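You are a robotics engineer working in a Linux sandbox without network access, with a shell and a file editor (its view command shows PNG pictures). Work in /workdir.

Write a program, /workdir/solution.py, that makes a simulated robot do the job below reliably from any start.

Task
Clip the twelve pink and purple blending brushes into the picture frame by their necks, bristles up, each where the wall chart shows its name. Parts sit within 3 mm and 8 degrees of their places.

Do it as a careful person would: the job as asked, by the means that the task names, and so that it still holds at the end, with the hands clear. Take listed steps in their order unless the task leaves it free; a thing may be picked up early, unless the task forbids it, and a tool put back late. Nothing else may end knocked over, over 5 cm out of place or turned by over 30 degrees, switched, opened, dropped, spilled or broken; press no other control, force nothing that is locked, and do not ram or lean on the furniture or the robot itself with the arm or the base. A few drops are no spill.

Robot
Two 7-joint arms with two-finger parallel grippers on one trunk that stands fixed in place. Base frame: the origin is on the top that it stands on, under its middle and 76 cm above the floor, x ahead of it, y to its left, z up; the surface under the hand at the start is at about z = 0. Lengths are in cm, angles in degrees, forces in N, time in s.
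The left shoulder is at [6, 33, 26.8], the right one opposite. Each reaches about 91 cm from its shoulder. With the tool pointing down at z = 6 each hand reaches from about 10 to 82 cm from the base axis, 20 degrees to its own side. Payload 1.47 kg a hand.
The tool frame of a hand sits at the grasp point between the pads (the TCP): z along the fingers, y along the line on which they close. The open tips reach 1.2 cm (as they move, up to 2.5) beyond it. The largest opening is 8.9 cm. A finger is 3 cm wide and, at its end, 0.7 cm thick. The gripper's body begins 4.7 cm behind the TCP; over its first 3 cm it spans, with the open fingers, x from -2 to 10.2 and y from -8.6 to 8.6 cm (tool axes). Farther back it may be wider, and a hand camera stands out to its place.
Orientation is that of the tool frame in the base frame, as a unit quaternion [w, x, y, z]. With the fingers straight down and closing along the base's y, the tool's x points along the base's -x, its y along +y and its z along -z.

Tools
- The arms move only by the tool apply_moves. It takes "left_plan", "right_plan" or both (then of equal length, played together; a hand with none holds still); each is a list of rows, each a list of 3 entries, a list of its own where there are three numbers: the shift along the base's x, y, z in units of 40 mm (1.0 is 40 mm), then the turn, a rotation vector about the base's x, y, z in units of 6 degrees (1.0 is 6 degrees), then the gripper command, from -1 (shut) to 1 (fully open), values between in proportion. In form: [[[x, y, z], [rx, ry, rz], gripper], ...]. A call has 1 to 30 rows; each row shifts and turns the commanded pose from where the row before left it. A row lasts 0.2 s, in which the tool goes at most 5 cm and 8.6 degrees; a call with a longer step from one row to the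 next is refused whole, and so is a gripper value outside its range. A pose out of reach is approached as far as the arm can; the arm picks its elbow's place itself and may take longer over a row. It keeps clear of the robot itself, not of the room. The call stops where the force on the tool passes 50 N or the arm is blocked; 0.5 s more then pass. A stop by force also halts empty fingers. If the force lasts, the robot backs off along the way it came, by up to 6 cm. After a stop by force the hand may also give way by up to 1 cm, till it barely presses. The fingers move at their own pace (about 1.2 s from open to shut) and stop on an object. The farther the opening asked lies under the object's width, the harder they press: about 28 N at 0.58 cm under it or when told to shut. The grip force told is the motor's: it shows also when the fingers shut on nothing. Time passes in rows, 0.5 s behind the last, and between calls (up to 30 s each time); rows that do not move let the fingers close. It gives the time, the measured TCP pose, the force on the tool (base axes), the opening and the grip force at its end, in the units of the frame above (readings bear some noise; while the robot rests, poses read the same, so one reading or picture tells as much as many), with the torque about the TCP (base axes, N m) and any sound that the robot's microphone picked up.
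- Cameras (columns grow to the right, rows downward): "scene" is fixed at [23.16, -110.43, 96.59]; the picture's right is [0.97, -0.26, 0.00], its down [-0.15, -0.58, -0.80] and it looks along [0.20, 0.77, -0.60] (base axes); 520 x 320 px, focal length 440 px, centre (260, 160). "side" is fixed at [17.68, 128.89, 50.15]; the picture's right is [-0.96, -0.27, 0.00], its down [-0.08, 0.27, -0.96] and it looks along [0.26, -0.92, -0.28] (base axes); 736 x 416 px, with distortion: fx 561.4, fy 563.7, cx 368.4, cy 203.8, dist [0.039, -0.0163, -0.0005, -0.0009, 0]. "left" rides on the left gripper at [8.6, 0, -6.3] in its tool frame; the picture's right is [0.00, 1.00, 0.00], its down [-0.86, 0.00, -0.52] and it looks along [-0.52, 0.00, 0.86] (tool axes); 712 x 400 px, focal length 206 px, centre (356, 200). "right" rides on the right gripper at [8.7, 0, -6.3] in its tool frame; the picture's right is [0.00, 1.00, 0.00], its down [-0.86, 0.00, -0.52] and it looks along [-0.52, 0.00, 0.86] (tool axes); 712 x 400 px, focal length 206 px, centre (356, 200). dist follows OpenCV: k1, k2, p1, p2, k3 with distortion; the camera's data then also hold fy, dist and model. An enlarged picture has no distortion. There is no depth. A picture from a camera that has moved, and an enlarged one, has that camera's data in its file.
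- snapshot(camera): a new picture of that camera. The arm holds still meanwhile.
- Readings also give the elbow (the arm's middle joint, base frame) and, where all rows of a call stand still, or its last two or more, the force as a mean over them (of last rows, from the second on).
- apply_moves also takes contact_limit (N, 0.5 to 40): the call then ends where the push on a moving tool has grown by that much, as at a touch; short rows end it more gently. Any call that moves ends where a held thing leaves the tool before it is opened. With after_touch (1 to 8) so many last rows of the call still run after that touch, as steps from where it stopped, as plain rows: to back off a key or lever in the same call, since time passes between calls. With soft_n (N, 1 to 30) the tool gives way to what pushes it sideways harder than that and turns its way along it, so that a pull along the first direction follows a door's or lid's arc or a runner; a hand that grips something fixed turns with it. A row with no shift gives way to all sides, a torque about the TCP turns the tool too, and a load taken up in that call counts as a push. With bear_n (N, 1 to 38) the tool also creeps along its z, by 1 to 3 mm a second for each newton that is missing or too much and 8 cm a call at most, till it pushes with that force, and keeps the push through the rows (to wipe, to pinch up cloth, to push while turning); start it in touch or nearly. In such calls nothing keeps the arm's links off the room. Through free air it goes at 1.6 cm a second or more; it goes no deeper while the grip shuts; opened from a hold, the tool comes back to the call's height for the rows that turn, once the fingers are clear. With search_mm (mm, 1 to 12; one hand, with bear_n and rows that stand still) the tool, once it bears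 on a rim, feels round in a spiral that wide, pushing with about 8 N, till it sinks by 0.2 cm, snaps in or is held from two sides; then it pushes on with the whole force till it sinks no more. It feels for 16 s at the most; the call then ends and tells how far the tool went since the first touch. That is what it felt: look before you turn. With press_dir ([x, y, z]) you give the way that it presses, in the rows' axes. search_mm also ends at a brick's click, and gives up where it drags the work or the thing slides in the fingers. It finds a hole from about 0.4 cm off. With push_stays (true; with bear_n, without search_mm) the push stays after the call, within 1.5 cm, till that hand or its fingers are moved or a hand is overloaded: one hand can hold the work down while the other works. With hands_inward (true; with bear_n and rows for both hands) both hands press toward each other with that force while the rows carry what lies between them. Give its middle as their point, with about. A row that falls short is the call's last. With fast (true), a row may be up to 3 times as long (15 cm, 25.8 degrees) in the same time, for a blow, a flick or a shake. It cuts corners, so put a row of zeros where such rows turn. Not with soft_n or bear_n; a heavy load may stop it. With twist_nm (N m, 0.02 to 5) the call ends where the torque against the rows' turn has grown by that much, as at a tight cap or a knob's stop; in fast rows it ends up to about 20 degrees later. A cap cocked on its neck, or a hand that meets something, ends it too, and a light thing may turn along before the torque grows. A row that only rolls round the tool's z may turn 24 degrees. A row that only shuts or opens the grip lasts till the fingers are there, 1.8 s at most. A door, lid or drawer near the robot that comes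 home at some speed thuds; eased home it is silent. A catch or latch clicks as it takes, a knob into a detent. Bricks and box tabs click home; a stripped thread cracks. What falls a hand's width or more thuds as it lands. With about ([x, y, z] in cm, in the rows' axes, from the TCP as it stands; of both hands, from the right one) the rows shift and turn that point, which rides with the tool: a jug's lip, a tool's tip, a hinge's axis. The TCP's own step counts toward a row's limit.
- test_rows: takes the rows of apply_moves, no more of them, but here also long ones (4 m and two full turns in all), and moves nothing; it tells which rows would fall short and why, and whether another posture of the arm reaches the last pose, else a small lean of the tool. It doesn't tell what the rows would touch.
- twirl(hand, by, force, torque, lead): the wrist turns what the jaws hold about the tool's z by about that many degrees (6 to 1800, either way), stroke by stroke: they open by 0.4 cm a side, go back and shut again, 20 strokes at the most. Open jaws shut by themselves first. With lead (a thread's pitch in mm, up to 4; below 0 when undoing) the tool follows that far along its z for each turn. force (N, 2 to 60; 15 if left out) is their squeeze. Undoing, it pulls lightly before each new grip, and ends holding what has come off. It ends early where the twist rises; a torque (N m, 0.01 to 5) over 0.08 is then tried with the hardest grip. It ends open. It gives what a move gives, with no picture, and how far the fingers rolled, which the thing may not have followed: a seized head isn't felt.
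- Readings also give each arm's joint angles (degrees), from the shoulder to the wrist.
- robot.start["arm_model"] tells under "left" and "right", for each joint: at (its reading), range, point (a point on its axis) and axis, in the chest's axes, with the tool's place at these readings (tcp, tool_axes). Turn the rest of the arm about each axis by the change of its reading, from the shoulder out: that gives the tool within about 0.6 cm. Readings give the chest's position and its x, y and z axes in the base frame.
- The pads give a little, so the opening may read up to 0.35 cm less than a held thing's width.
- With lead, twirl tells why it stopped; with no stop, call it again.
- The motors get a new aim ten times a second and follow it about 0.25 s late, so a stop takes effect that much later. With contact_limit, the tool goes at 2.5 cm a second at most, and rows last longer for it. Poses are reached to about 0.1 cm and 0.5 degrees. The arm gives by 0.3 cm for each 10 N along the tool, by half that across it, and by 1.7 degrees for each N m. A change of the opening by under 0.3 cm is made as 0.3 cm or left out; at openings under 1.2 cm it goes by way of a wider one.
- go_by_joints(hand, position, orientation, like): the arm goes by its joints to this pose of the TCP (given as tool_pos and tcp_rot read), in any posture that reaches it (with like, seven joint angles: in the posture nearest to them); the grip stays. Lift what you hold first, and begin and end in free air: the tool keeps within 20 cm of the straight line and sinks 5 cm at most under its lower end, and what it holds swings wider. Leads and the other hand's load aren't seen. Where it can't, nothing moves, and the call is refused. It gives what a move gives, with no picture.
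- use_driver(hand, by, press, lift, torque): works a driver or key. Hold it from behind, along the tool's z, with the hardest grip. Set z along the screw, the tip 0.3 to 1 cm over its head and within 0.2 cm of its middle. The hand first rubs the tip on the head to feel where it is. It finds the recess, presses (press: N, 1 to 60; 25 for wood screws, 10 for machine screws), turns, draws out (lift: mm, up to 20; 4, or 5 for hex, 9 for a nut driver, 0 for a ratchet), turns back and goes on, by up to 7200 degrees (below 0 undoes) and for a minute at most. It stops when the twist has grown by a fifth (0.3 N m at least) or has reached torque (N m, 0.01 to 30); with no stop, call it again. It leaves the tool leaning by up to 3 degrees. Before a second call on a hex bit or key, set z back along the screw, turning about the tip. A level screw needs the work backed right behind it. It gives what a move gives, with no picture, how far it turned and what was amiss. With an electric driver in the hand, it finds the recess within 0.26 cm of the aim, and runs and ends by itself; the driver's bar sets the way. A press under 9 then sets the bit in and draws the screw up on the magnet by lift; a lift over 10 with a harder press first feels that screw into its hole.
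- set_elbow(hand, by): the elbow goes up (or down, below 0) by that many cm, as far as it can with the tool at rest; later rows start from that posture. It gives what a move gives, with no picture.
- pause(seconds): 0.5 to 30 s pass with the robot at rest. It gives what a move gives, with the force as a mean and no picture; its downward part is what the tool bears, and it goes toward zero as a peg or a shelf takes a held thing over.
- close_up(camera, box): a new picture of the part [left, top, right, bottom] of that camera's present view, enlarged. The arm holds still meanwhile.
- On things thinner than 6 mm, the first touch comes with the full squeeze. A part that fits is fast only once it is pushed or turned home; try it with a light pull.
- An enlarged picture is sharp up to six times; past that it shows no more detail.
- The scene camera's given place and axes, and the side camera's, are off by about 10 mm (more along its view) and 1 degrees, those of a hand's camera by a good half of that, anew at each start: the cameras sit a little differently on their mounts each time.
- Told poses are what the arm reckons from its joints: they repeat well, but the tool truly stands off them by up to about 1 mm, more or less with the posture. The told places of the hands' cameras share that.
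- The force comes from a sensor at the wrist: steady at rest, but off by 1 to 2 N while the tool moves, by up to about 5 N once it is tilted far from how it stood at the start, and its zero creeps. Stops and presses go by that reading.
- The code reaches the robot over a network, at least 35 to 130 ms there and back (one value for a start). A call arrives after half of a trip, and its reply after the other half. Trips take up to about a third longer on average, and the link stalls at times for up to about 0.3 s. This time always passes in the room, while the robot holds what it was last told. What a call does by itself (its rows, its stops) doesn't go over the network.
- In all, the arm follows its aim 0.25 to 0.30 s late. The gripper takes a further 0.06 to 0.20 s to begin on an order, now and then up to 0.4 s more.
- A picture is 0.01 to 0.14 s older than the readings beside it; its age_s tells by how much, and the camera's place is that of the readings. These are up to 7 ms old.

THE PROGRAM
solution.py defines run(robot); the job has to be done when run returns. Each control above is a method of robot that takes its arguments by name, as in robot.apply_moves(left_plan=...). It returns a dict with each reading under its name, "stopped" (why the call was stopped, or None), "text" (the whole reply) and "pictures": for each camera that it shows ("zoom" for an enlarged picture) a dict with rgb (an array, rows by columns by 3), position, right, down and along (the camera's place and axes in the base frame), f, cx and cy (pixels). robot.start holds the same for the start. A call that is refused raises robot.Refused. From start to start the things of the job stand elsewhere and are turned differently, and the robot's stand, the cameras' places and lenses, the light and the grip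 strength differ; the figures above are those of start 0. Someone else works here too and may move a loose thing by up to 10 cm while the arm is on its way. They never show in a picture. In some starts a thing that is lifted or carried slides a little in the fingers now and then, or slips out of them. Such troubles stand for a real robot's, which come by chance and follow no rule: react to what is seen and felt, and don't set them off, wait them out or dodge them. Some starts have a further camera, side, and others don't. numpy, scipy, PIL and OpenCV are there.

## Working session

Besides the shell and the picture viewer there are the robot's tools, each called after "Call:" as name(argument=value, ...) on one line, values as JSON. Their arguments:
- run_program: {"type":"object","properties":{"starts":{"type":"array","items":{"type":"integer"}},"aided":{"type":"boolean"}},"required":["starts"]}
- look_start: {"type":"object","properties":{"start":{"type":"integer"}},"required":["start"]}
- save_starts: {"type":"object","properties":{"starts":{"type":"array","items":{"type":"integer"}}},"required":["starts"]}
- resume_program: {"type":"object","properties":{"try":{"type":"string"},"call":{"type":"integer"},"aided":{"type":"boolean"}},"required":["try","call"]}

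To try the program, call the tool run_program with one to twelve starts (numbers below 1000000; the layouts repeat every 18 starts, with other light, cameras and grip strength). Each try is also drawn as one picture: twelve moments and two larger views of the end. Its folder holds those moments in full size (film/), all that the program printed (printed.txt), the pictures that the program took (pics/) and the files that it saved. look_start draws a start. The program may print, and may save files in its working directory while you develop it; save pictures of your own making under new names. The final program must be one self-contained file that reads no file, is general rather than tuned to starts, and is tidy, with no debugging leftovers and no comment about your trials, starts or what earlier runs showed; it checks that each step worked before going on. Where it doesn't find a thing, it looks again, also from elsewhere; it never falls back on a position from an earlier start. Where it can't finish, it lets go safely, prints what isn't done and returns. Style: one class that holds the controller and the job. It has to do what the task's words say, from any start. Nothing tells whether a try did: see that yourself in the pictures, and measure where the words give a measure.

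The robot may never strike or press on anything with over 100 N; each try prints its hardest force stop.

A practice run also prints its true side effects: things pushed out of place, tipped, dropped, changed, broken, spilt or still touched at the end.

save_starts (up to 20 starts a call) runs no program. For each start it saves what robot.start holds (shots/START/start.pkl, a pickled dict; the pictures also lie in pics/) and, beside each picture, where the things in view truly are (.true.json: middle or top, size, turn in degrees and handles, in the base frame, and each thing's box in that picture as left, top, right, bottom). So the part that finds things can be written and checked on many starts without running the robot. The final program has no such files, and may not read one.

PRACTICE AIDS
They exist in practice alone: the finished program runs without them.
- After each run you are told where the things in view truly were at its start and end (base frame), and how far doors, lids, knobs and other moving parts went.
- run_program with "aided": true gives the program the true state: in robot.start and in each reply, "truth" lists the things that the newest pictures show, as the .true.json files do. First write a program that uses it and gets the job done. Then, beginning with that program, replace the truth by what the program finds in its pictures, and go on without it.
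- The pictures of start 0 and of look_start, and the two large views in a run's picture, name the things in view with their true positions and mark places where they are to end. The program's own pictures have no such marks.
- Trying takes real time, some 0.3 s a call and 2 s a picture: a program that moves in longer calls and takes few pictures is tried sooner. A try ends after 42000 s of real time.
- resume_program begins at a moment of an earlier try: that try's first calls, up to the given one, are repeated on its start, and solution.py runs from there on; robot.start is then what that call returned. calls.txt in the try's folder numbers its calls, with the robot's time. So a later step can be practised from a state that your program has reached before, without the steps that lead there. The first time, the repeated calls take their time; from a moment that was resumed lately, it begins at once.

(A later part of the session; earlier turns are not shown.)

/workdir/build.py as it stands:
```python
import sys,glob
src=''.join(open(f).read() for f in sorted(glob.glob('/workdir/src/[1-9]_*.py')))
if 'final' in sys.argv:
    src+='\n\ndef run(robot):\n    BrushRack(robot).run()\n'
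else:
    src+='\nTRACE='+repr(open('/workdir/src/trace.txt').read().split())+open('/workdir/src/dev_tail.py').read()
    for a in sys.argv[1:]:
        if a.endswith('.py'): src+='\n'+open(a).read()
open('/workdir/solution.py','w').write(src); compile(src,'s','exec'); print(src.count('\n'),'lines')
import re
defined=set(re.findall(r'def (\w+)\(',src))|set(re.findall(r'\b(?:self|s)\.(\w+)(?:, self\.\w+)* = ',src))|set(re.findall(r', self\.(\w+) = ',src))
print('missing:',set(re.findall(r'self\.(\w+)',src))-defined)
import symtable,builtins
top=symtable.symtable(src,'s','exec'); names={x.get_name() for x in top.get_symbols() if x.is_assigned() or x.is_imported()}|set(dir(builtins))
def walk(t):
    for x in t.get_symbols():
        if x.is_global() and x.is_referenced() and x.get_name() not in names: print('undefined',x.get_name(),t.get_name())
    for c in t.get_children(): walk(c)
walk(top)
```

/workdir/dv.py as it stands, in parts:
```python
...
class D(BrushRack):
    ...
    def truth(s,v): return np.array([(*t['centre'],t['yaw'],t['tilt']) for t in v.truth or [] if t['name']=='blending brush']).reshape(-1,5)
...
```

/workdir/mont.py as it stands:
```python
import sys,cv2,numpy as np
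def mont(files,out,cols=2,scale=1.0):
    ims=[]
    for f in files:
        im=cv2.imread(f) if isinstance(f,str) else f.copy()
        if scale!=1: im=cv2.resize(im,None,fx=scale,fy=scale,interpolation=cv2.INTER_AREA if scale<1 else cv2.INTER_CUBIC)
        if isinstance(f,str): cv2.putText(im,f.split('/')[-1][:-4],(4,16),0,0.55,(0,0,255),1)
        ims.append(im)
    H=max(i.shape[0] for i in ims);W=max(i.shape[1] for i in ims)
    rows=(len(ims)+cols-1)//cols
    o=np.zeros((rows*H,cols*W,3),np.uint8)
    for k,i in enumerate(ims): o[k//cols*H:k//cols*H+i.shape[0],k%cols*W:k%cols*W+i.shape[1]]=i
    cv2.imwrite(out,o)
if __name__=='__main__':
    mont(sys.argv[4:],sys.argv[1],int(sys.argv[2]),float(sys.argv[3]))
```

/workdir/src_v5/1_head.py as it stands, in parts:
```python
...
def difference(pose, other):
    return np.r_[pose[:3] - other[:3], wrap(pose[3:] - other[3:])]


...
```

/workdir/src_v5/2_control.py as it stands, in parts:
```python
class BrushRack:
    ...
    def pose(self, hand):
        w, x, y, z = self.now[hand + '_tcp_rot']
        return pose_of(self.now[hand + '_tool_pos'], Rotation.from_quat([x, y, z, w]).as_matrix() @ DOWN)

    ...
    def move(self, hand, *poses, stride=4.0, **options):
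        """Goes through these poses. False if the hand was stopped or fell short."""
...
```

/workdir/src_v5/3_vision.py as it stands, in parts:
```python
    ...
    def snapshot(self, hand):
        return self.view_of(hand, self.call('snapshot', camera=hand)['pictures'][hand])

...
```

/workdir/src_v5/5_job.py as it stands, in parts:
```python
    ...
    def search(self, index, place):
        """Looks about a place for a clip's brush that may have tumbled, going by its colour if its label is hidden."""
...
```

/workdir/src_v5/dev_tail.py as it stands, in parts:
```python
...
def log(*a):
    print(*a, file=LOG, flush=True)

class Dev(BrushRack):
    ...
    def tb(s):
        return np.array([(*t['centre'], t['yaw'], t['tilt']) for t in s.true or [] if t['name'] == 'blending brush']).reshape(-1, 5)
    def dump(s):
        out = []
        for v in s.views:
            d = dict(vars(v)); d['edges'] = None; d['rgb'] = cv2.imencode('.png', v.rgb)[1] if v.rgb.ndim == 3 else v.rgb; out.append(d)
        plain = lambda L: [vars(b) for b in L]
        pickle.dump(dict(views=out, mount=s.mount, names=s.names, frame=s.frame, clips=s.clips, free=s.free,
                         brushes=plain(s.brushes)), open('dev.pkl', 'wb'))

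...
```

```bash
cd /workdir; python - <<'E'
from dv import *
s=D('033_start152')
for k in range(158,170):
    v=s.v(k); t=s.truth(v)
    print(k,v.tag,v.hand,v.clock,v.tool.round(1),np.round(v.joints)); print('    ',[tuple(x) for x in t[:,[0,1,3]] if x[0]>35 and abs(x[1])<20][:8])
E
awk '$2>814 && $2<832' runs/033_start152/calls.txt | tr '\n' ';'; python dv.py 033_start152 2 0.9 160-165
```

```text
158 sight<sight right 800.0 [ 49.1   1.4   3.6 178.3   0.5  -0.2] [ 55.  32. -18. 109.  14.  40.  31.]
     [(np.float64(52.7), np.float64(14.8), np.float64(1.0)), (np.float64(52.9), np.float64(10.2), np.float64(0.0)), (np.float64(52.9), np.float64(5.8), np.float64(-1.0)), (np.float64(52.8), np.float64(1.3), np.float64(-1.0)), (np.float64(37.4), np.float64(13.6), np.float64(0.0)), (np.float64(37.5), np.float64(9.7), np.float64(-1.0)), (np.float64(37.5), np.float64(5.8), np.float64(2.0)), (np.float64(37.6), np.float64(1.8), np.float64(1.0))]
159 sight<sight right 803.0 [ 45.6   1.4   9.  178.3   0.5  -0.4] [ 59.  21. -19. 115.  10.  45.  36.]
     [(np.float64(52.7), np.float64(14.8), np.float64(1.0)), (np.float64(52.9), np.float64(10.2), np.float64(0.0)), (np.float64(52.9), np.float64(5.8), np.float64(-1.0)), (np.float64(52.8), np.float64(1.3), np.float64(-1.0)), (np.float64(37.4), np.float64(13.6), np.float64(0.0)), (np.float64(37.5), np.float64(9.7), np.float64(-1.0)), (np.float64(37.5), np.float64(5.8), np.float64(2.0)), (np.float64(37.6), np.float64(1.8), np.float64(1.0))]
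160 look_at<look_around right 806.5 [  28.   -23.4   13.9 -156.4   13.1    0.2] [ 42. -62. -24. 178. -29.  52.  20.]
     [(np.float64(52.7), np.float64(14.8), np.float64(1.0)), (np.float64(52.9), np.float64(10.2), np.float64(0.0)), (np.float64(52.9), np.float64(5.8), np.float64(-1.0)), (np.float64(52.8), np.float64(1.3), np.float64(-1.0)), (np.float64(37.4), np.float64(13.6), np.float64(0.0)), (np.float64(37.5), np.float64(9.7), np.float64(-1.0)), (np.float64(37.5), np.float64(5.8), np.float64(2.0)), (np.float64(37.6), np.float64(1.8), np.float64(1.0))]
161 look_closely<take right 809.6 [ 26.6 -20.2   8.2 175.1  -0.2   0.1] [ 47. -33. -20. 172. -16.  41.  48.]
     [(np.float64(52.7), np.float64(14.8), np.float64(1.0)), (np.float64(52.9), np.float64(10.2), np.float64(0.0)), (np.float64(52.9), np.float64(5.8), np.float64(-1.0)), (np.float64(52.8), np.float64(1.3), np.float64(-1.0)), (np.float64(37.4), np.float64(13.6), np.float64(0.0)), (np.float64(37.5), np.float64(9.7), np.float64(-1.0)), (np.float64(37.5), np.float64(5.8), np.float64(2.0)), (np.float64(37.6), np.float64(1.8), np.float64(1.0))]
162 examine<examine right 826.5 [  45.2   -1.1   15.6 -141.1   15.3    0.3] [ 56.   3. -16. 131.   1.  31.  -0.]
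     [(np.float64(53.4), np.float64(14.2), np.float64(10.0)), (np.float64(54.3), np.float64(9.8), np.float64(8.0)), (np.float64(54.9), np.float64(5.4), np.float64(8.0)), (np.float64(55.4), np.float64(0.9), np.float64(7.0)), (np.float64(42.6), np.float64(-17.6), np.float64(-46.0)), (np.float64(38.4), np.float64(10.9), np.float64(9.0)), (np.float64(39.0), np.float64(7.1), np.float64(7.0)), (np.float64(39.6), np.float64(3.1), np.float64(10.0))]
163 examine<examine right 828.1 [  41.9  -11.3   15.6 -148.8   14.8   -0. ] [ 49. -13. -18. 148.  -8.  30.   6.]
     [(np.float64(53.4), np.float64(14.2), np.float64(10.0)), (np.float64(54.3), np.float64(9.8), np.float64(8.0)), (np.float64(54.9), np.float64(5.4), np.float64(8.0)), (np.float64(55.4), np.float64(0.9), np.float64(7.0)), (np.float64(42.6), np.float64(-17.6), np.float64(-46.0)), (np.float64(38.4), np.float64(10.9), np.float64(9.0)), (np.float64(39.0), np.float64(7.1), np.float64(7.0)), (np.float64(39.6), np.float64(3.1), np.float64(10.0))]
164 examine<examine right 829.8 [  52.5  -13.2   15.7 -156.8   14.9    0. ] [ 46.   3. -23. 131.   2.  31.  -2.]
     [(np.float64(53.4), np.float64(14.2), np.float64(10.0)), (np.float64(54.3), np.float64(9.8), np.float64(8.0)), (np.float64(54.9), np.float64(5.4), np.float64(8.0)), (np.float64(55.4), np.float64(0.9), np.float64(7.0)), (np.float64(42.6), np.float64(-17.6), np.float64(-46.0)), (np.float64(38.4), np.float64(10.9), np.float64(9.0)), (np.float64(39.0), np.float64(7.1), np.float64(7.0)), (np.float64(39.6), np.float64(3.1), np.float64(10.0))]
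165 examine<examine right 843.5 [  36.   -12.7   10.7 -146.    15.3   -0.2] [ 49. -17. -18. 162. -13.  20.   9.]
     [(np.float64(53.4), np.float64(14.2), np.float64(10.0)), (np.float64(54.3), np.float64(9.8), np.float64(8.0)), (np.float64(54.9), np.float64(5.4), np.float64(8.0)), (np.float64(55.4), np.float64(0.9), np.float64(7.0)), (np.float64(42.6), np.float64(-17.6), np.float64(-46.0)), (np.float64(38.4), np.float64(10.9), np.float64(9.0)), (np.float64(39.0), np.float64(7.1), np.float64(7.0)), (np.float64(39.6), np.float64(3.1), np.float64(10.0))]
166 examine<examine right 846.3 [  31.3  -22.1   10.8 -156.5   14.9    0. ] [ 34. -42. -17. 177. -20.  30.  13.]
     [(np.float64(53.4), np.float64(14.2), np.float64(10.0)), (np.float64(54.3), np.float64(9.8), np.float64(8.0)), (np.float64(54.9), np.float64(5.4), np.float64(8.0)), (np.float64(55.4), np.float64(0.9), np.float64(7.0)), (np.float64(42.6), np.float64(-17.6), np.float64(-46.0)), (np.float64(38.4), np.float64(10.9), np.float64(9.0)), (np.float64(39.0), np.float64(7.1), np.float64(7.0)), (np.float64(39.6), np.float64(3.1), np.float64(10.0))]
167 examine<examine right 848.3 [  41.4  -25.    10.6 -167.5   14.8   -0.1] [ 34. -17. -25. 161. -18.  21.  13.]
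     [(np.float64(53.4), np.float64(14.2), np.float64(10.0)), (np.float64(54.3), np.float64(9.8), np.float64(8.0)), (np.float64(54.9), np.float64(5.4), np.float64(8.0)), (np.float64(55.4), np.float64(0.9), np.float64(7.0)), (np.float64(42.6), np.float64(-17.6), np.float64(-46.0)), (np.float64(38.4), np.float64(10.9), np.float64(9.0)), (np.float64(39.0), np.float64(7.1), np.float64(7.0)), (np.float64(39.6), np.float64(3.1), np.float64(10.0))]
168 look_closely<take right 857.0 [ 45.9 -20.2   9.3 -46.3   4.9   0. ] [  69.    7.  -53.  136.   15.   43. -129.]
     [(np.float64(53.4), np.float64(14.2), np.float64(10.0)), (np.float64(54.3), np.float64(9.8), np.float64(8.0)), (np.float64(54.9), np.float64(5.4), np.float64(8.0)), (np.float64(55.4), np.float64(0.9), np.float64(7.0)), (np.float64(42.6), np.float64(-17.6), np.float64(-46.0)), (np.float64(38.4), np.float64(10.9), np.float64(9.0)), (np.float64(39.0), np.float64(7.1), np.float64(7.0)), (np.float64(39.6), np.float64(3.1), np.float64(10.0))]
169 look_at<look_around right 917.2 [  33.7  -22.4   13.7 -159.6   15.1    0. ] [ 47. -44. -32. 170. -35.  39.  25.]
     [(np.float64(53.4), np.float64(14.2), np.float64(10.0)), (np.float64(54.3), np.float64(9.8), np.float64(8.0)), (np.float64(54.9), np.float64(5.4), np.float64(8.0)), (np.float64(55.4), np.float64(0.9), np.float64(7.0)), (np.float64(38.4), np.float64(10.9), np.float64(9.0)), (np.float64(39.0), np.float64(7.0), np.float64(7.0)), (np.float64(39.6), np.float64(3.1), np.float64(10.0)), (np.float64(40.3), np.float64(-0.8), np.float64(9.0))]
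694 815.1 s apply_moves;695 816.3 s apply_moves;696 816.6 s test_rows;697 819.2 s apply_moves;698 820.7 s apply_moves;699 820.8 s test_rows;700 823.8 s apply_moves;701 823.9 s test_rows;702 826.5 s apply_moves;703 826.6 s close_up;704 826.7 s test_rows;705 828.1 s apply_moves;706 828.2 s close_up;707 828.4 s test_rows;708 829.8 s apply_moves;709 829.9 s close_up;
```

View /workdir/tmp/m.png

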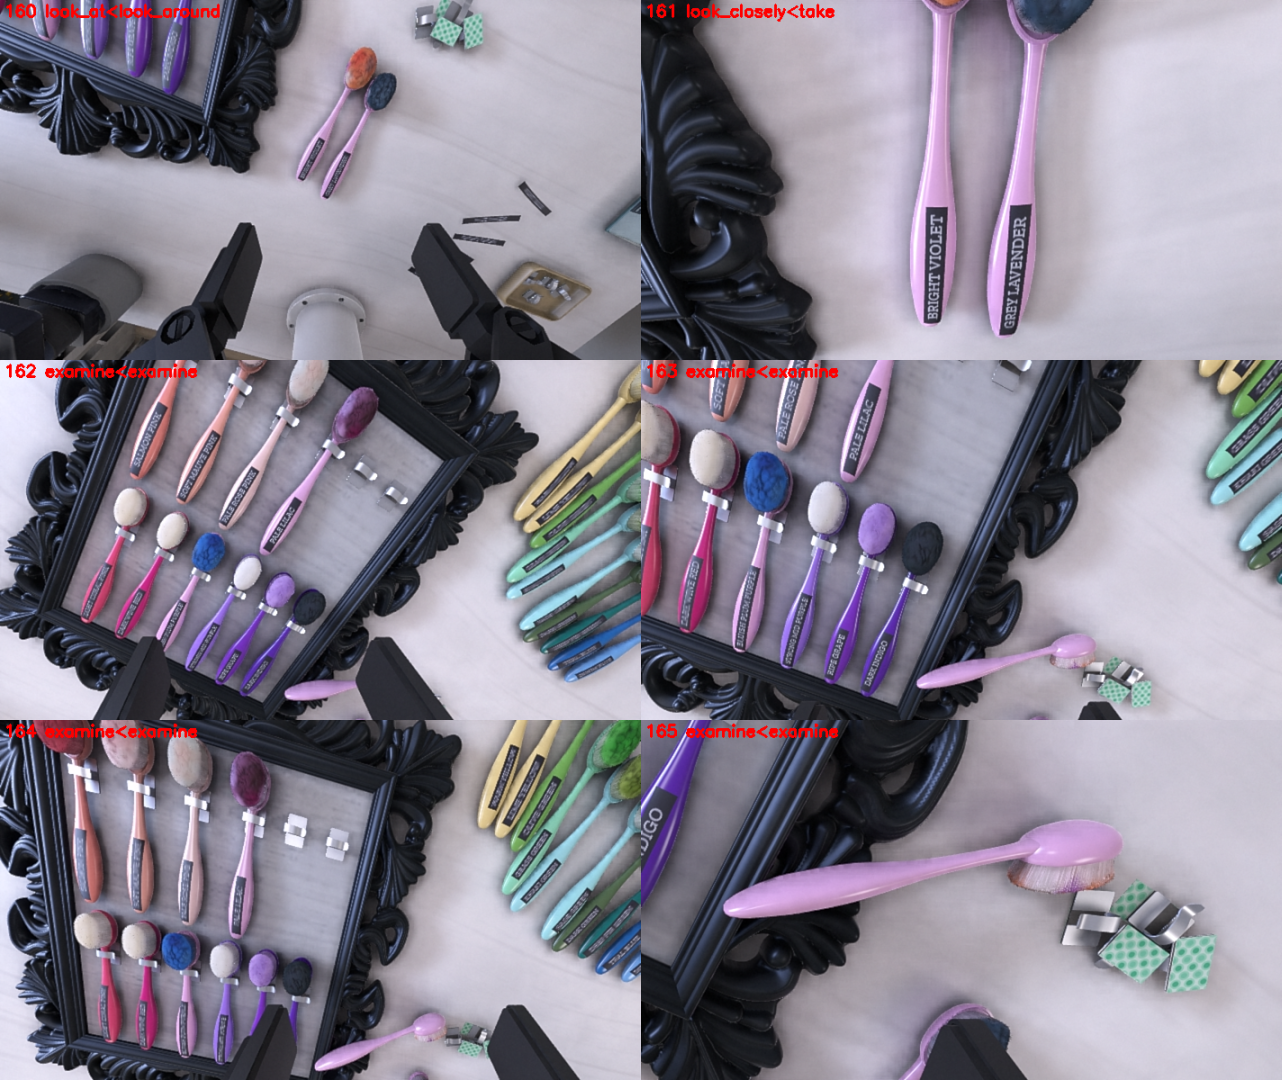

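```bash
cd /workdir; cat > tmp/probe.py <<'E'

def run(robot):
    s = Dev(robot)
    s.grip = {'left': 0, 'right': 0}
    def show():
        v = s.snapshot('right'); t = s.tb()
        print(s.now['clock'], s.pose('right'), s.now['right_opening'], s.now['right_force'], s.now['stopped'], [x.tolist() for x in t if x[1] < -10 or x[2] > 2.5], [x.tolist() for x in t if 50 < x[0] and abs(x[1] - 1) < 2])
    show()
    a = s.pose('right'); b = np.array([49.17, -4.72, 8.8, 178.97, 0, 0])
    for k in (0.28, 0.56, 0.8, 1):
        s.move('right', a + k * difference(b, a)); show()
    s.dump()
    raise SystemExit('probe only')
E
python build.py tmp/probe.py
```

```text
1716 lines
missing: set()
undefined __class__ g
```

Call:
resume_program(try="033_start152", call=696, aided=true)

```text
start 152: the program crashed; ended at 822 s after 9 calls; force stops 0; side effects: frame is still touched; picture: runs/034_start152/film.png
truly, at the start (base frame, cm): blending brush middle [37.4, 35.5, 1.2], turned -1.0 degrees; blending brush middle [37.8, 31.9, 1.2], turned 8.0 degrees; blending brush middle [36.6, 27.6, 1.2], turned -11.0 degrees; blending brush middle [32.5, -17.9, 1.2], turned 9.0 degrees; blending brush middle [33.7, -21.0, 1.2], turned -5.0 degrees; blending brush middle [32.8, -24.4, 1.2], turned -1.0 degrees; blending brush middle [19.4, 39.0, 1.2], turned -32.0 degrees; blending brush middle [18.1, -28.3, 1.2], turned 82.0 degrees; blending brush middle [32.6, -27.3, 1.2], turned 1.0 degrees; blending brush middle [32.9, -30.3, 1.2], turned 5.0 degrees; blending brush middle [38.9, -39.2, 1.2], turned 33.0 degrees; blending brush middle [32.2, -32.9, 1.2], turned 4.0 degrees; first lower clip tongue middle [40.4, 13.4, 1.6], turned to -0.0 degrees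 (shut 0.0, open 28.0); sixth lower clip tongue middle [40.4, -5.7, 1.6], turned to -0.0 degrees (shut 0.0, open 28.0); blending brush middle [37.1, 39.2, 1.2], turned -1.0 degrees; fifth lower clip tongue middle [40.7, -2.1, 1.6], turned to -0.0 degrees (shut 0.0, open 28.0)
truly, at the end (base frame, cm): blending brush middle [53.2, 15.2, 2.1], turned 2.0 degrees; blending brush middle [53.4, 10.7, 2.1], turned 1.0 degrees; blending brush middle [53.5, 6.3, 2.1], turned 0.0 degrees; blending brush middle [53.4, 1.7, 2.1], turned 0.0 degrees; blending brush middle [45.3, -12.9, 2.3], turned -33.0 degrees; blending brush middle [32.8, -24.1, 1.2], turned -1.0 degrees; blending brush middle [37.8, 13.8, 2.1], turned 1.0 degrees; blending brush middle [38.0, 9.9, 2.1], turned 0.0 degrees; blending brush middle [38.1, 5.9, 2.1], turned 3.0 degrees; blending brush middle [38.2, 1.9, 2.1], turned 2.0 degrees; blending brush middle [38.4, -1.7, 2.1], turned 3.0 degrees; blending brush middle [38.2, -5.3, 2.1], turned 0.0 degrees; first upper clip tongue middle [56.2, 15.2, 1.6], turned to -0.0 degrees (shut 0.0, open 28.0); second upper clip tongue middle [56.3, 10.8, 1.6], turned to -0.0 degrees (shut 0.0, open 28.0); sixth upper clip tongue middle [56.7, -5.4, 1.7], turned to -0.0 degrees (shut 0.0, open 28.0); sixth lower clip tongue middle [41.4, -5.3, 1.7], turned to -0.0 degrees (shut 0.0, open 28.0)
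truly, parts that move: first lower clip tongue turns from 0 (shut) to 28 (open) degrees: -0 at the start, -0 to -0 on the way, -0 at the end; sixth lower clip tongue turns from 0 (shut) to 28 (open) degrees: -0 at the start, -0 to -0 on the way, -0 at the end; fifth lower clip tongue turns from 0 (shut) to 28 (open) degrees: -0 at the start, -0 to -0 on the way, -0 at the end; fourth lower clip tongue turns from 0 (shut) to 28 (open) degrees: -0 at the start, -0 to -0 on the way, -0 at the end; loose clip tongue turns from 0 (shut) to 28 (open) degrees: -0 at the start, -0 to -0 on the way, -0 at the end; second lower clip tongue turns from 0 (shut) to 28 (open) degrees: -0 at the start, -0 to -0 on the way, -0 at the end; third lower clip tongue turns from 0 (shut) to 28 (open) degrees: -0 at the start, -0 to -0 on the way, -0 at the end; sixth upper clip tongue turns from 0 (shut) to 28 (open) degrees: -0 at the start, -0 to -0 on the way, -0 at the end
816.6 [ 30.01 -20.57   8.77 174.5   -0.02  -0.46] 1.93 [-0.2, -0.3, -0.8] None [[33.5, -20.9, 5.0, -6.0, 32.0], [32.8, -24.1, 1.2, -1.0, 0.0]] [[52.8, 1.3, 2.1, -1.0, 0.0]]
818.5 [ 35.38 -16.17   8.81 175.64  -0.23   0.01] 1.93 [-0.1, 0.0, -0.6] None [[38.9, -16.5, 5.1, -5.0, 32.0], [32.8, -24.1, 1.2, -1.0, 0.0]] [[52.8, 1.3, 2.1, -1.0, 0.0]]
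819.6 [ 40.64 -12.07   8.64 176.21  -0.2    0.92] 2.15 [-4.1, -6.7, 1.7] None [[44.0, -13.2, 4.8, -18.0, 34.0], [32.8, -24.1, 1.2, -1.0, 0.0]] [[53.5, 1.9, 2.1, 0.0, 0.0]]
820.8 [ 45.54  -7.48   8.92 179.08   0.22  -1.15] 0.0 [-0.1, -0.1, -0.6] None [[45.3, -12.9, 2.3, -33.0, 11.0], [32.8, -24.1, 1.2, -1.0, 0.0]] [[53.4, 1.7, 2.1, 0.0, 0.0]]
822.0 [ 49.17  -4.75   8.72 179.08  -0.35  -0.23] 0.0 [-0.3, 0.2, -0.2] None [[45.3, -12.9, 2.3, -33.0, 11.0], [32.8, -24.1, 1.2, -1.0, 0.0]] [[53.4, 1.7, 2.1, 0.0, 0.0]]
probe only
```

```bash
cd /workdir; for f in runs/0{19,21,23,30,33}_*/log.txt; do grep -B4 -A6 "SLIP\|tipped too\|sit as it should" $f | grep "take \|SLIP\|TROUBLE the brush has\|TROUBLE the brush does not sit as\|tip \|true exam" | sed "s/^/$(echo $f | cut -c6-17) /; s/  */ /g; s/\[ /[/g; s/ \]/]/g; s/the held thing left the tool; the commanded pose is now the measured one//; s/stopped in//" | cut -c1-175; done | head -70
```

```text
023_start137 720s v122 take right [49.62 -11.81 1.56 -4.03 -1.68 -18.92] (0.0, 180, 20) op 0.8 q 0.62
023_start137 true take [49.7 -11.1 2.2 -4. 38.] seen-true [-0.08 -0.51 -0.06 -0.03]
023_start137 SLIP 721.6  row 2 (right hand):  [32.98 46.96 21. -152.71 -0.03 0.11] [49.91 -11.64 8.63 176.12 21.67 -0.16]
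023_start137 true exam [49.6 -11.6 2.1 1. 9.] seen-true [-0.08 -0.18 -0.13 -0.59]
030_start145 true take [21.7 43.6 1.2 -105. 0.] seen-true [0.07 0.25 -0. -1.42]
030_start145 SLIP 253.6  row 4 (left hand):  [33.54 23.54 5.46 179.66 0.11 -0.34] [40.47 -0.71 4.33 90.16 -0.57 -0.24]
030_start145 true exam [37.3 20.3 1.9 -14. 98.] seen-true [-0.01 0.09 0.07 -0.15]
030_start145 354s v71 take left [49.94 -10.86 0.58 -19.58 0. -0.] (-3.7, 180, 0) op 1.82 q 0.72
030_start145 true take [50. -10.9 1.2 -20. 0.] seen-true [-0.06 0.04 0. 0.42]
030_start145 378s v73 TROUBLE the brush does not sit as it should
030_start145 true exam [38.1 43.9 1.2 1. 0.] seen-true [0.07 0.09 0.02 -0.57]
030_start145 436s v84 take left [38.12 44.09 0.58 0.46 -0. 0.] (-3.7, 180, 0) op 1.82 q 0.8
033_start149 257s v60 take left [34.36 20.15 0.58 0.46 -0. 0.] (-3.7, 180, 0) op 1.88 q 0.77
033_start149 true take [34.3 20.1 1.2 -1. 0.] seen-true [0.06 0.05 -0. 1.46]
033_start149 SLIP 261.5  row 1 (left hand):  [33.61 3.47 6.03 177.02 -0.11 0.] [40.46 -20.6 4.32 90.41 -0.4 -0.41]
033_start149 true exam [37.2 5.1 1.9 -3. 98.] seen-true [0. 0.1 0. 0.06]
033_start149 true exam [37.2 5.1 1.9 -3. 98.] seen-true [-0.53 0.83 1.14 -171.1]
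033_start150 true take [36.3 24. 1.2 0. 0.] seen-true [-0.22 0. 0. 0.]
033_start150 tip 0.0 F [0.1, 0.2, 0.4] tool [33.47 3.58 5.56 178.85 0. 0.11] q [40. 6. 7. 143. -1. 31. 47.]
033_start150 259s v61 TROUBLE the brush has tipped too far in the fingers
033_start150 true exam [40.2 23.8 1.2 -1. 0.] seen-true [-0.12 0.04 0.05 -0.01]
033_start150 323s v72 take left [40.07 23.76 0.58 -0.92 -0. -0.] (-3.7, 180, 0) op 1.84 q 0.85
033_start152 815s v161 take right [33.74 -20.87 0.58 -5.5 0. -0.] (-3.7, 180, 0) op 1.85 q 0.6
033_start152 true take [33.8 -20.9 1.2 -6. 0.] seen-true [-0.06 0.03 0. 0.5]
033_start152 SLIP 819.2  row 10 (right hand):  [55.76 18.93 4.35 -90.59 -12.66 0.88] [49.17 -4.72 7.77 178.97 -0. -0.34]
033_start152 true exam [42.6 -17.6 1.9 -46. 106.] seen-true [0.03 0.08 -0.07 -0.21]sed: -e expression #1, char 18: unknown option to 's'
sed: -e expression #1, char 18: unknown option to 's'
sed: -e expression #1, char 18: unknown option to 's'
sed: -e expression #1, char 18: unknown option to 's'
sed: -e expression #1, char 18: unknown option to 's'
sed: -e expression #1, char 18: unknown option to 's'
sed: -e expression #1, char 18: unknown option to 's'
sed: -e expression #1, char 18: unknown option to 's'
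sed: -e expression #1, char 18: unknown option to 's'
sed: -e expression #1, char 18: unknown option to 's'
sed: -e expression #1, char 18: unknown option to 's'
```

```bash
cd /workdir; for r in 030_start145 033_start149 033_start150; do echo $r; grep -m1 -B6 -A1 "SLIP\|tipped too" runs/$r/log.txt | sed 's/  */ /g; s/\[ /[/g; s/ \]/]/g' | cut -c1-200; done; for r in 019_start20 019_start54 019_start55 019_start56 019_start57 019_start58 019_start59 019_start65 021_start90 021_start93 021_start95 021_start101 023_start127 023_start131 023_start134; do grep -B3 "SLIP\|tipped too\|sit as it should" runs/$r/log.txt | grep -v "true take\|ELBOW" | sed 's/  */ /g; s/\[ /[/g; s/ \]/]/g; s/the held thing left the tool; the commanded pose is now the measured one//; s/stopped in//' | cut -c1-135 | sed "s/^/${r:9} /"; done | head -60
```

```text
030_start145
213s [405] v57 FILL 2 True frame [45.06 14.08 0.9 0.05 0. 0.]
 245s v60 take left [21.77 43.85 0.58 -106.42 -0. 0.] (-3.7, 180, 0) op 1.89 q 0.76
 true take [21.7 43.6 1.2 -105. 0.] seen-true [0.07 0.25 -0. -1.42]
 ELBOW 247.5 left [13. -72. -64. 171. -62. 76. -102.] [-23. -43. -24. 175. -23. 47. -132.]
 sight [-0.07 -2.5 3.15 0.14] frame+ [0.1 0.04] held [-3.7 -0.12 -2.08 -179.96 -0. 0.] op 1.92 F [-0.8, -0.1, 1.4] Fh [-4.5, -4.1, 21.9] q [0.62 0.29]
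 true [37.5 20.9 3.9 0. 17.] seen-true [-0.26 0.12 1.35 -0.19]
 SLIP 253.6 stopped in row 4 (left hand): the held thing left the tool; the commanded pose is now the measured one [33.54 23.54 5.46 179.66 0.11 -0.34] [40.47 -0.71 4.33 90.16 -0.57 -0.24]
 254s v61 TROUBLE the brush slipped out of the fingers
033_start149
 ELBOW 236.2 left [92. -77. -58. 177. -58. 78. -18.] [61. -54. -20. 181. -20. 54. -46.]
 let go left [34.01 19.99 0.57 0.23 -0.02 -0.16] [41. 3. -19. 151. 2. 26. 20.]
 257s v60 take left [34.36 20.15 0.58 0.46 -0. 0.] (-3.7, 180, 0) op 1.88 q 0.77
 true take [34.3 20.1 1.2 -1. 0.] seen-true [0.06 0.05 -0. 1.46]
 sight [-0.08 -2.22 3.06 2.85] frame+ [0.08 0.14] held [-3.67 -0.36 -2.07 -177.18 0.1 0.04] op 1.85 F [0.1, 0.0, 0.9] Fh [-4.2, -2.0, 19.9] q [0.65 0.37]
 true [37.3 1.3 3.7 2. 24.] seen-true [-0.11 -0.11 1.42 0.48]
 SLIP 261.5 stopped in row 1 (left hand): the held thing left the tool; the commanded pose is now the measured one [33.61 3.47 6.03 177.02 -0.11 0.] [40.46 -20.6 4.32 90.41 -0.4 -0.41]
 262s v61 TROUBLE the brush slipped out of the fingers
033_start150
 let go left [36.02 23.98 0.56 0. -0.15 0.2] [29. -1. -13. 160. -1. 22. 17.]
 253s v60 take left [36.08 24. 0.58 0. -0. -0.] (-3.7, 180, 0) op 1.84 q 0.77
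 true take [36.3 24. 1.2 0. 0.] seen-true [-0.22 0. 0. 0.]
 sight [0.1 -2.51 3.16 1.36] frame+ [-0.18 0.12] held [-3.68 -0.13 -2.01 -179.04 -0.12 0.23] op 1.88 F [-0.7, 0.3, 1.7] Fh [-4.8, -1.9, 19.9] q [0.68 0.19]
 true [37.4 0.8 4. 0. 18.] seen-true [-0.22 0.12 1.24 0.97]
 tip 0.0 F [0.1, 0.2, 0.4] tool [33.47 3.58 5.56 178.85 0. 0.11] q [40. 6. 7. 143. -1. 31. 47.]
 259s v61 TROUBLE the brush has tipped too far in the fingers
 let go left [40.19 23.88 0.59 -0.06 -0.57 -0.11] [27. -2. -10. 160. -0. 21. 16.]
58 174s [746] v51 FILL 1 True frame [45.07 3.87 0.9 0. 0. 0.]
58  189s v55 take left [30.47 26.78 0.58 347.99 -0. 0.] (-3.5, 180, 0) op 1.92 q 0.77
58  SLIP 189.9  row 3 (left hand):  [27.02 27.42 8.82 167.94 0.2 -0.25] [56.13 -10.54 4.3 90.08 -0.57 -0.41]
58 --
58 706s [4570] v118 FILL 7 True frame [45.99 3.92 0.9 0. 0. 0.]
58  739s v121 take right [32.69 -27.33 0.58 0.71 -0. -0.] (-3.5, 180, 0) op 1.89 q 0.68
58  SLIP 741.0  row 3 (right hand):  [42.15 19.21 4.18 -90.79 -11.68 0.57] [29.16 -27.35 8.86 -179.2 0.46 0.12]
59 412s [2719] v87 FILL 5 True frame [45.69 -5.79 0.9 0.4 0. 0.]
59  516s v91 take right [18.59 -38.25 0.58 297.28 -0. 0.] (5.62, 180, 0) op 2.28 q 0.77
59  SLIP 522.0  row 14 (right hand):  [40.9 8.75 4.2 -90.17 -12.26 0.1] [17.74 -46.36 8.68 -144.83 0.14 -0.44]
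59 --
59 616s [3554] v119 FILL 7 False frame [45.46 -6.03 0.9 0.24 0. 0.]
59  650s v123 take right [33.1 -37.46 0.58 0.27 0. -0.] (-3.5, 180, 0) op 1.88 q 0.72
59  SLIP 654.4  row 8 (right hand):  [40.92 8.62 4.21 -90.11 -12.59 0.26] [33.41 -13. 8.8 -179.77 0.23 0.34]
90  SHORT lay_down left [12. 14. 9. 120. -20. 0.] [16. 52. 3. 120. -20. -0.] left hand would fall short: row 1, 2, 3, 4 (row 1: the arm wo
90  SHORT lay_down left [12. 14. 9. 120. -20. 0.] [12. 54. 3. 120. -20. -0.] left hand would fall short: row 3, 6, 7, 8, 9, 10, 11, 12 (ro
90  SLIP 282.1  row 13 (left hand):  [47.55 44.17 5.96 150.12 -19.96 -0.16] [56.31 -10.49 4.35 90.41 -0.4 -0.57]
90 --
90 778s [1195] v135 search(2, [54.07 28.13]) -> B[45.82 27.08 0.58 16.31 -0. 0.]
90  786s v136 take left [45.84 27. 0.58 16.16 0. 0.] (-3.0, 180, 0) op 1.92 q 0.68
90  SLIP 786.9  row 3 (left hand):  [42.82 26.27 8.82 -163.79 0.36 -0.06] [57.22 -10.27 4.35 90.97 -0.32 -0.16]
90 --
90 1505s [3151] v261 search(7, [13.97 -12.03]) -> B[14. -12.06 0.58 270.12 -0. 0.]
90  1517s v262 take right [13.98 -12.15 0.58 269.95 -0. 0.] (-3.5, 180, 0) op 1.92 q 0.82
90  SLIP 1520.2  row 7 (right hand):  [42.08 18.93 4.18 -88.45 -11.85 0.] [18.03 -5.1 8.81 44.31 -0.11 -0.04]
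90 --
90 1659s [3438] v284 search(7, [12.01 -3.91]) -> B[12.87 -4.48 0.58 55.23 -0. 0.]
90  1687s v286 take right [12.9 -4.51 0.58 55.38 -0. 0.] (-3.5, 180, 0) op 1.89 q 0.82
90  SLIP 1689.8  row 6 (right hand):  [42.14 18.97 4.18 -88.53 -11.86 0.01] [28.47 3. 8.77 -163.79 -0.34 -0.05]
90 --
90  sight [-0.3 -2.92 3.07 1.15] frame+ [0.36 0.4] held [-3.47 0.06 -2.14 -179.13 0.23 0.12] op 1.92 F [-0.1, 0.6, 1.1] Fh [-0.2, -1.9, 17
90  true [39. 7.2 5.1 0. 0.] seen-true [0.1 0.07 0.07 0.76]
90  tip 0.0 F [0.0, 0.4, 1.5] tool [35.99 10.43 3.76 179.31 0.34 -0.] q [125. 61. -86. 142. 74. 65. -14.]
90  1814s v298 TROUBLE the brush has tipped too far in the fingers
93  MISS rise right [56.2 -5.4 12. 90.2 -0.6 -0.6] [55.9 -5.6 10.8 90.2 0.1 -0.1] [70. 37. -50. 100. 33. 58. 98.] clock: 274.2 left_tool_p
93  300s v66 take left [19.47 39.96 0.58 250.86 -0. -0.] (-3.5, 180, 0) op 1.92 q 0.85
93  SLIP 301.4  row 3 (left hand):  [20.66 43.3 8.74 70.46 -0.05 -0.32] [41.05 -5.28 4.33 90.65 -0.4 -0.25]
93 --
93 1873s [4492] v372 search(11, [16.01 -10.1]) -> B[16.31 -10.48 0.99 58.5 -1.12 80.59]
93  1882s v373 take right [16.35 -10.47 0.99 58.52 -1.12 80.59] (0.0, 180, 0) op 0.8 q 0.43
93  SLIP 1882.8  row 3 (right hand):  [32.97 47. 20.97 -152.71 -0.28 0.17] [16.24 -10.52 8.86 -121.43 1.44 0.02]
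93 --
93 2111s [4837] v414 search(11, [14.1 -9.99]) -> B[14.28 -10.47 0.91 28.52 -1.33 81.39]
93  2121s v415 take right [14.21 -10.45 0.91 28.45 -1.33 81.39] (0.0, 180, 0) op 0.84 q 0.51
93  SLIP 2122.5  row 1 (right hand):  [32.97 46.99 20.97 -152.71 -0.28 0.17] [14.1 -10.41 8.82 -151.75 1.33 0.81]
```

```bash
cd /workdir; cat > t29.py <<'E'
import re,glob,sys,numpy as np
np.set_printoptions(suppress=True,precision=2,linewidth=200)
def arr(s): return np.array([float(x) for x in s.replace(',',' ').split()])
for f in sorted(sum((glob.glob(f'runs/{p}*/log.txt') for p in sys.argv[1:]),[])):
    L=open(f).read().split('\n'); D={}; hand=None
    for i,l in enumerate(L):
        m=re.search(r' take (left|right) \[',l)
        if m and 'failed' not in l: hand=m.group(1)
        if 'FILL' in l: hand=None
        m=re.match(r'\s*true (take)? *\[(.*?)\] seen-true \[(.*?)\]',l)
        if m and hand:
            e=arr(m.group(3)); t=arr(m.group(2))
            if m.group(1): k='take'
            else:
                p=arr(re.search(r'sight \[(.*?)\]',L[i-1]).group(1)); op=float(re.search(r'op ([\d.]+)',L[i-1]).group(1))
                k='hover' if p[2]>2 else 'insp' if op>2.3 else 'held'
            if np.abs(e[:3]).max()<0.6: D.setdefault((hand,k),[]).append(e[:3])
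    m=[l for l in L if l.startswith('mount')]
    M=re.findall(r'array\(\[(.*?)\]\)',m[0]) if m else ['0','0']
    for h,mm in zip(('left','right'),M):
        print(f[5:17],h[0],arr(mm),*[f"{k} {np.mean(D[h,k],0)}" for k in ('take','hover','held','insp') if (h,k) in D])
E
python t29.py 023 030 033 | sed 's/  */ /g; s/\[ /[/g; s/ \]/]/g'
```

```text
023_start127 l [0.09 -0.65 -0.7 -0.28 -0.07 -0.45] take [-0.11 -0.04 -0.01] hover [-0.12 -0.11 0.05] held [-0.13 -0.15 0.01] insp [-0.18 -0.14 0.]
023_start127 r [0.42 -0.4 0.33 0.93 -0.18 0.46] take [0.05 -0.05 -0.] hover [0.04 -0.06 0.01] held [0.04 -0.07 -0.01] insp [0. -0.09 0.]
023_start131 l [-0.66 -0.24 1.7 0.06 0.29 0.1] take [-0.09 -0.06 0.] hover [-0.1 -0.15 0.01] held [-0.1 -0.15 0.03] insp [-0.06 -0.13 0.]
023_start131 r [0.21 -0.18 -0. -0.16 0.26 0.31] take [0.08 -0.04 -0.01] hover [0.08 -0.04 -0.01] held [0.06 -0.05 0.01] insp [0.01 -0.07 -0.01]
023_start134 l [-0.09 -0.06 1.19 -0.14 0.15 0.03] take [-0.11 -0.06 0.] hover [-0.1 -0.04 0.03] held [-0.12 -0.03 0.] insp [-0.17 -0.04 0.]
023_start134 r [0.12 0.45 -1.86 -0.57 -0.06 0.4] take [0.1 -0.02 0.01] hover [0.1 -0.02 0.04] held [0.09 -0.03 -0.02] insp [-0.05 -0.02 0.]
023_start137 l [0.06 -0.55 0.4 -0.59 -0.27 0.16] take [-0.14 -0.03 0.03] hover [-0.23 -0.05 0.09] held [-0.21 -0.06 0.02] insp [-0.23 -0.1 0.]
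023_start137 r [0.32 -0.17 -0.41 -0.13 0.13 -0.52] take [0.01 -0.13 -0.04] hover [0.08 -0.1 0.03] held [0.06 -0.11 -0.04] insp [0.02 -0.21 -0.01]
030_start144 l [-0.28 0.41 0.58 0.44 -0.5 -0.03] take [-0.06 -0.07 0.] hover [-0.1 -0.2 -0.03] held [-0.09 -0.17 -0.01] insp [-0.05 -0.21 0.]
030_start144 r [-0.16 -0.11 -0.12 -0.51 0.5 0.24] take [0.11 0.03 0.] hover [0.11 -0.02 0.02] held [0.1 -0.01 -0.01] insp [0.04 0.01 0.]
030_start145 l [-0.25 -0.25 0.08 0.2 0.39 -0.27] take [-0.01 0.03 0.02] hover [-0.01 0.06 0.03] held [-0.02 0.08 0.] insp [-0.05 0.07 0.]
030_start145 r [0.02 -0.49 -0.25 0.21 0.35 0.21] take [-0.05 -0.01 0.] hover [-0.04 0.04 0.06] held [-0.05 0.05 -0.01] insp [-0.1 0.01 0.]
030_start146 l [-0.19 0.47 -0.08 0.03 -0.05 0.3] take [-0.16 0.07 0.] hover [-0.16 0.1 0.02] held [-0.15 0.11 -0.02] insp [-0.21 0.07 0.]
030_start146 r [-0.61 -0.16 1.13 -0.13 0.77 0.3] take [-0.01 -0. 0.] hover [-0.03 -0.01 0.03] held [-0.04 -0. -0.01] insp [-0.09 -0.07 0.]
030_start147 l [0.19 -0.07 -0.35 0.36 0.77 -0.68] take [-0.2 0.07 0.] hover [-0.27 0.09 0.] held [-0.25 0.08 0.02] insp [-0.3 0.11 0.]
030_start147 r [-0.12 0.21 -0.41 0.45 -0.16 0.29] take [0.07 -0.02 0.] hover [0.09 -0.07 0.01] held [0.11 -0.08 -0.12] insp [0.03 -0.08 0.]
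033_start148 l [0.02 0.37 0.03 -0.08 0.45 -0.12] take [-0.07 -0.03 0.] hover [-0.11 -0.05 0.01] held [-0.1 -0.05 -0.01] insp [-0.12 -0.07 0.]
033_start148 r [0.2 -0.6 0.39 0.68 0.2 -0.18] take [-0. -0.01 0.] hover [0. -0.06 0.] held [-0.01 -0.04 0.02] insp [-0.04 -0.04 0.]
033_start149 l [-0.63 -0.06 1.1 -0.47 0.43 0.52] take [0.04 0.03 0.02] hover [-0.04 0.08 0.02] held [0. 0.06 0.02] insp [-0.03 0.05 0.]
033_start149 r [-0.09 0.65 -0.54 -0.78 0.35 -0.17] take [-0.01 0.02 0.] hover [-0.02 0.01 0.01] held [-0.02 0.02 -0.01] insp [-0.05 0.02 0.]
033_start150 l [-0.6 0.15 -0.46 -0.21 0.3 0.62] take [-0.19 0.03 0.] hover [-0.15 0.02 0.07] held [-0.18 0.03 -0.01] insp [-0.24 -0.01 0.]
033_start150 r [0.46 0.07 -0.64 -0.07 -0.22 -0.39] take [0.03 -0.02 0.] hover [0.05 -0.03 0.02] held [0.03 -0.06 -0.02] insp [-0. -0.03 0.]
033_start151 l [0.34 -0.28 -1.03 0.18 0.93 -0.67] take [0.02 0.01 0.] hover [-0.02 0.07 0.03] held [-0.03 0.07 0.02] insp [-0.05 0.01 0.]
033_start151 r [-0.52 0.63 0.17 0.03 0.13 -0.15] take [0.01 0. 0.] hover [0.05 0.02 0.03] held [0.12 0.02 -0.] insp [-0.07 0. -0.01]
033_start152 l [-0.15 -0.54 -1.05 0.32 0.44 -0.68] take [-0.13 -0.01 0.] hover [-0.09 0.12 0.1] held [-0.14 0.08 0.04] insp [-0.2 0.06 0.]
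033_start152 r [-0.93 -0.03 0.4 -0.73 0.06 -0.13] take [-0.02 0.01 0.] hover [0.01 0.05 0.03] held [-0.05 0.04 0.02] insp [-0.08 0.02 0.]
033_start153 l [0.08 0.21 -0.44 0.08 -0.72 0.19] take [-0.1 0.08 0.] hover [-0.06 0.17 0.02] held [-0.09 0.16 -0.01] insp [-0.09 0.16 0.]
033_start153 r [-0.44 0.12 -1.97 -0.22 -0.56 -0.52] take [0.12 0.03 0.] hover [0.08 0.05 0.04] held [0.08 0.05 -0.] insp [-0.01 0.06 0.]
```

```bash
cd /workdir; ls; wc -l src/*; cat build.py; cat ed.py
```

```text
base.txt
build.py
cal1.py
det1.py
det2.py
dev_base.py
dv.py
ed.py
geo.py
lg.sh
mkresume.py
mod1.py
mont.py
pics
runs
shots
show.py
solution.py
src
src_v1
src_v2
src_v3
src_v4
src_v5
st.py
start0
t1.py
t10.py
t11.py
t12.py
t13.py
t14.py
t15.py
t16.py
t17.py
t18.py
t19.py
t2.py
t20.py
t21.py
t22.py
t23.py
t24.py
t25.py
t26.py
t27.py
t28.py
t29.py
t3.py
t4.py
t5.py
t6.py
t7.py
t8.py
t9.py
tmp
tv.py
  228 src/1_head.py
  157 src/2_control.py
  327 src/3_vision.py
  197 src/4_reading.py
  187 src/5_job.py
  472 src/6_handling.py
  133 src/dev_tail.py
    0 src/trace.txt
 1701 total
import sys,glob
src=''.join(open(f).read() for f in sorted(glob.glob('/workdir/src/[1-9]_*.py')))
if 'final' in sys.argv:
    src+='\n\ndef run(robot):\n    BrushRack(robot).run()\n'
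else:
    src+='\nTRACE='+repr(open('/workdir/src/trace.txt').read().split())+open('/workdir/src/dev_tail.py').read()
    for a in sys.argv[1:]:
        if a.endswith('.py'): src+='\n'+open(a).read()
open('/workdir/solution.py','w').write(src); compile(src,'s','exec'); print(src.count('\n'),'lines')
import re
defined=set(re.findall(r'def (\w+)\(',src))|set(re.findall(r'\b(?:self|s)\.(\w+)(?:, self\.\w+)* = ',src))|set(re.findall(r', self\.(\w+) = ',src))
print('missing:',set(re.findall(r'self\.(\w+)',src))-defined)
import symtable,builtins
top=symtable.symtable(src,'s','exec'); names={x.get_name() for x in top.get_symbols() if x.is_assigned() or x.is_imported()}|set(dir(builtins))
def walk(t):
    for x in t.get_symbols():
        if x.is_global() and x.is_referenced() and x.get_name() not in names: print('undefined',x.get_name(),t.get_name())
    for c in t.get_children(): walk(c)
walk(top)
def sub(f,a,b,n=1):
    t=open(f).read(); assert t.count(a)>=1,(f,a)
    if n==1: assert t.count(a)==1,(f,a,t.count(a))
    open(f,'w').write(t.replace(a,b))
def between(f,a,b,new):
    t=open(f).read(); i=t.index(a); j=t.index(b,i) if b else len(t); open(f,'w').write(t[:i]+new+t[j:])
H,C,V,R,J,K='src/1_head.py','src/2_control.py','src/3_vision.py','src/4_reading.py','src/5_job.py','src/6_handling.py'
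```

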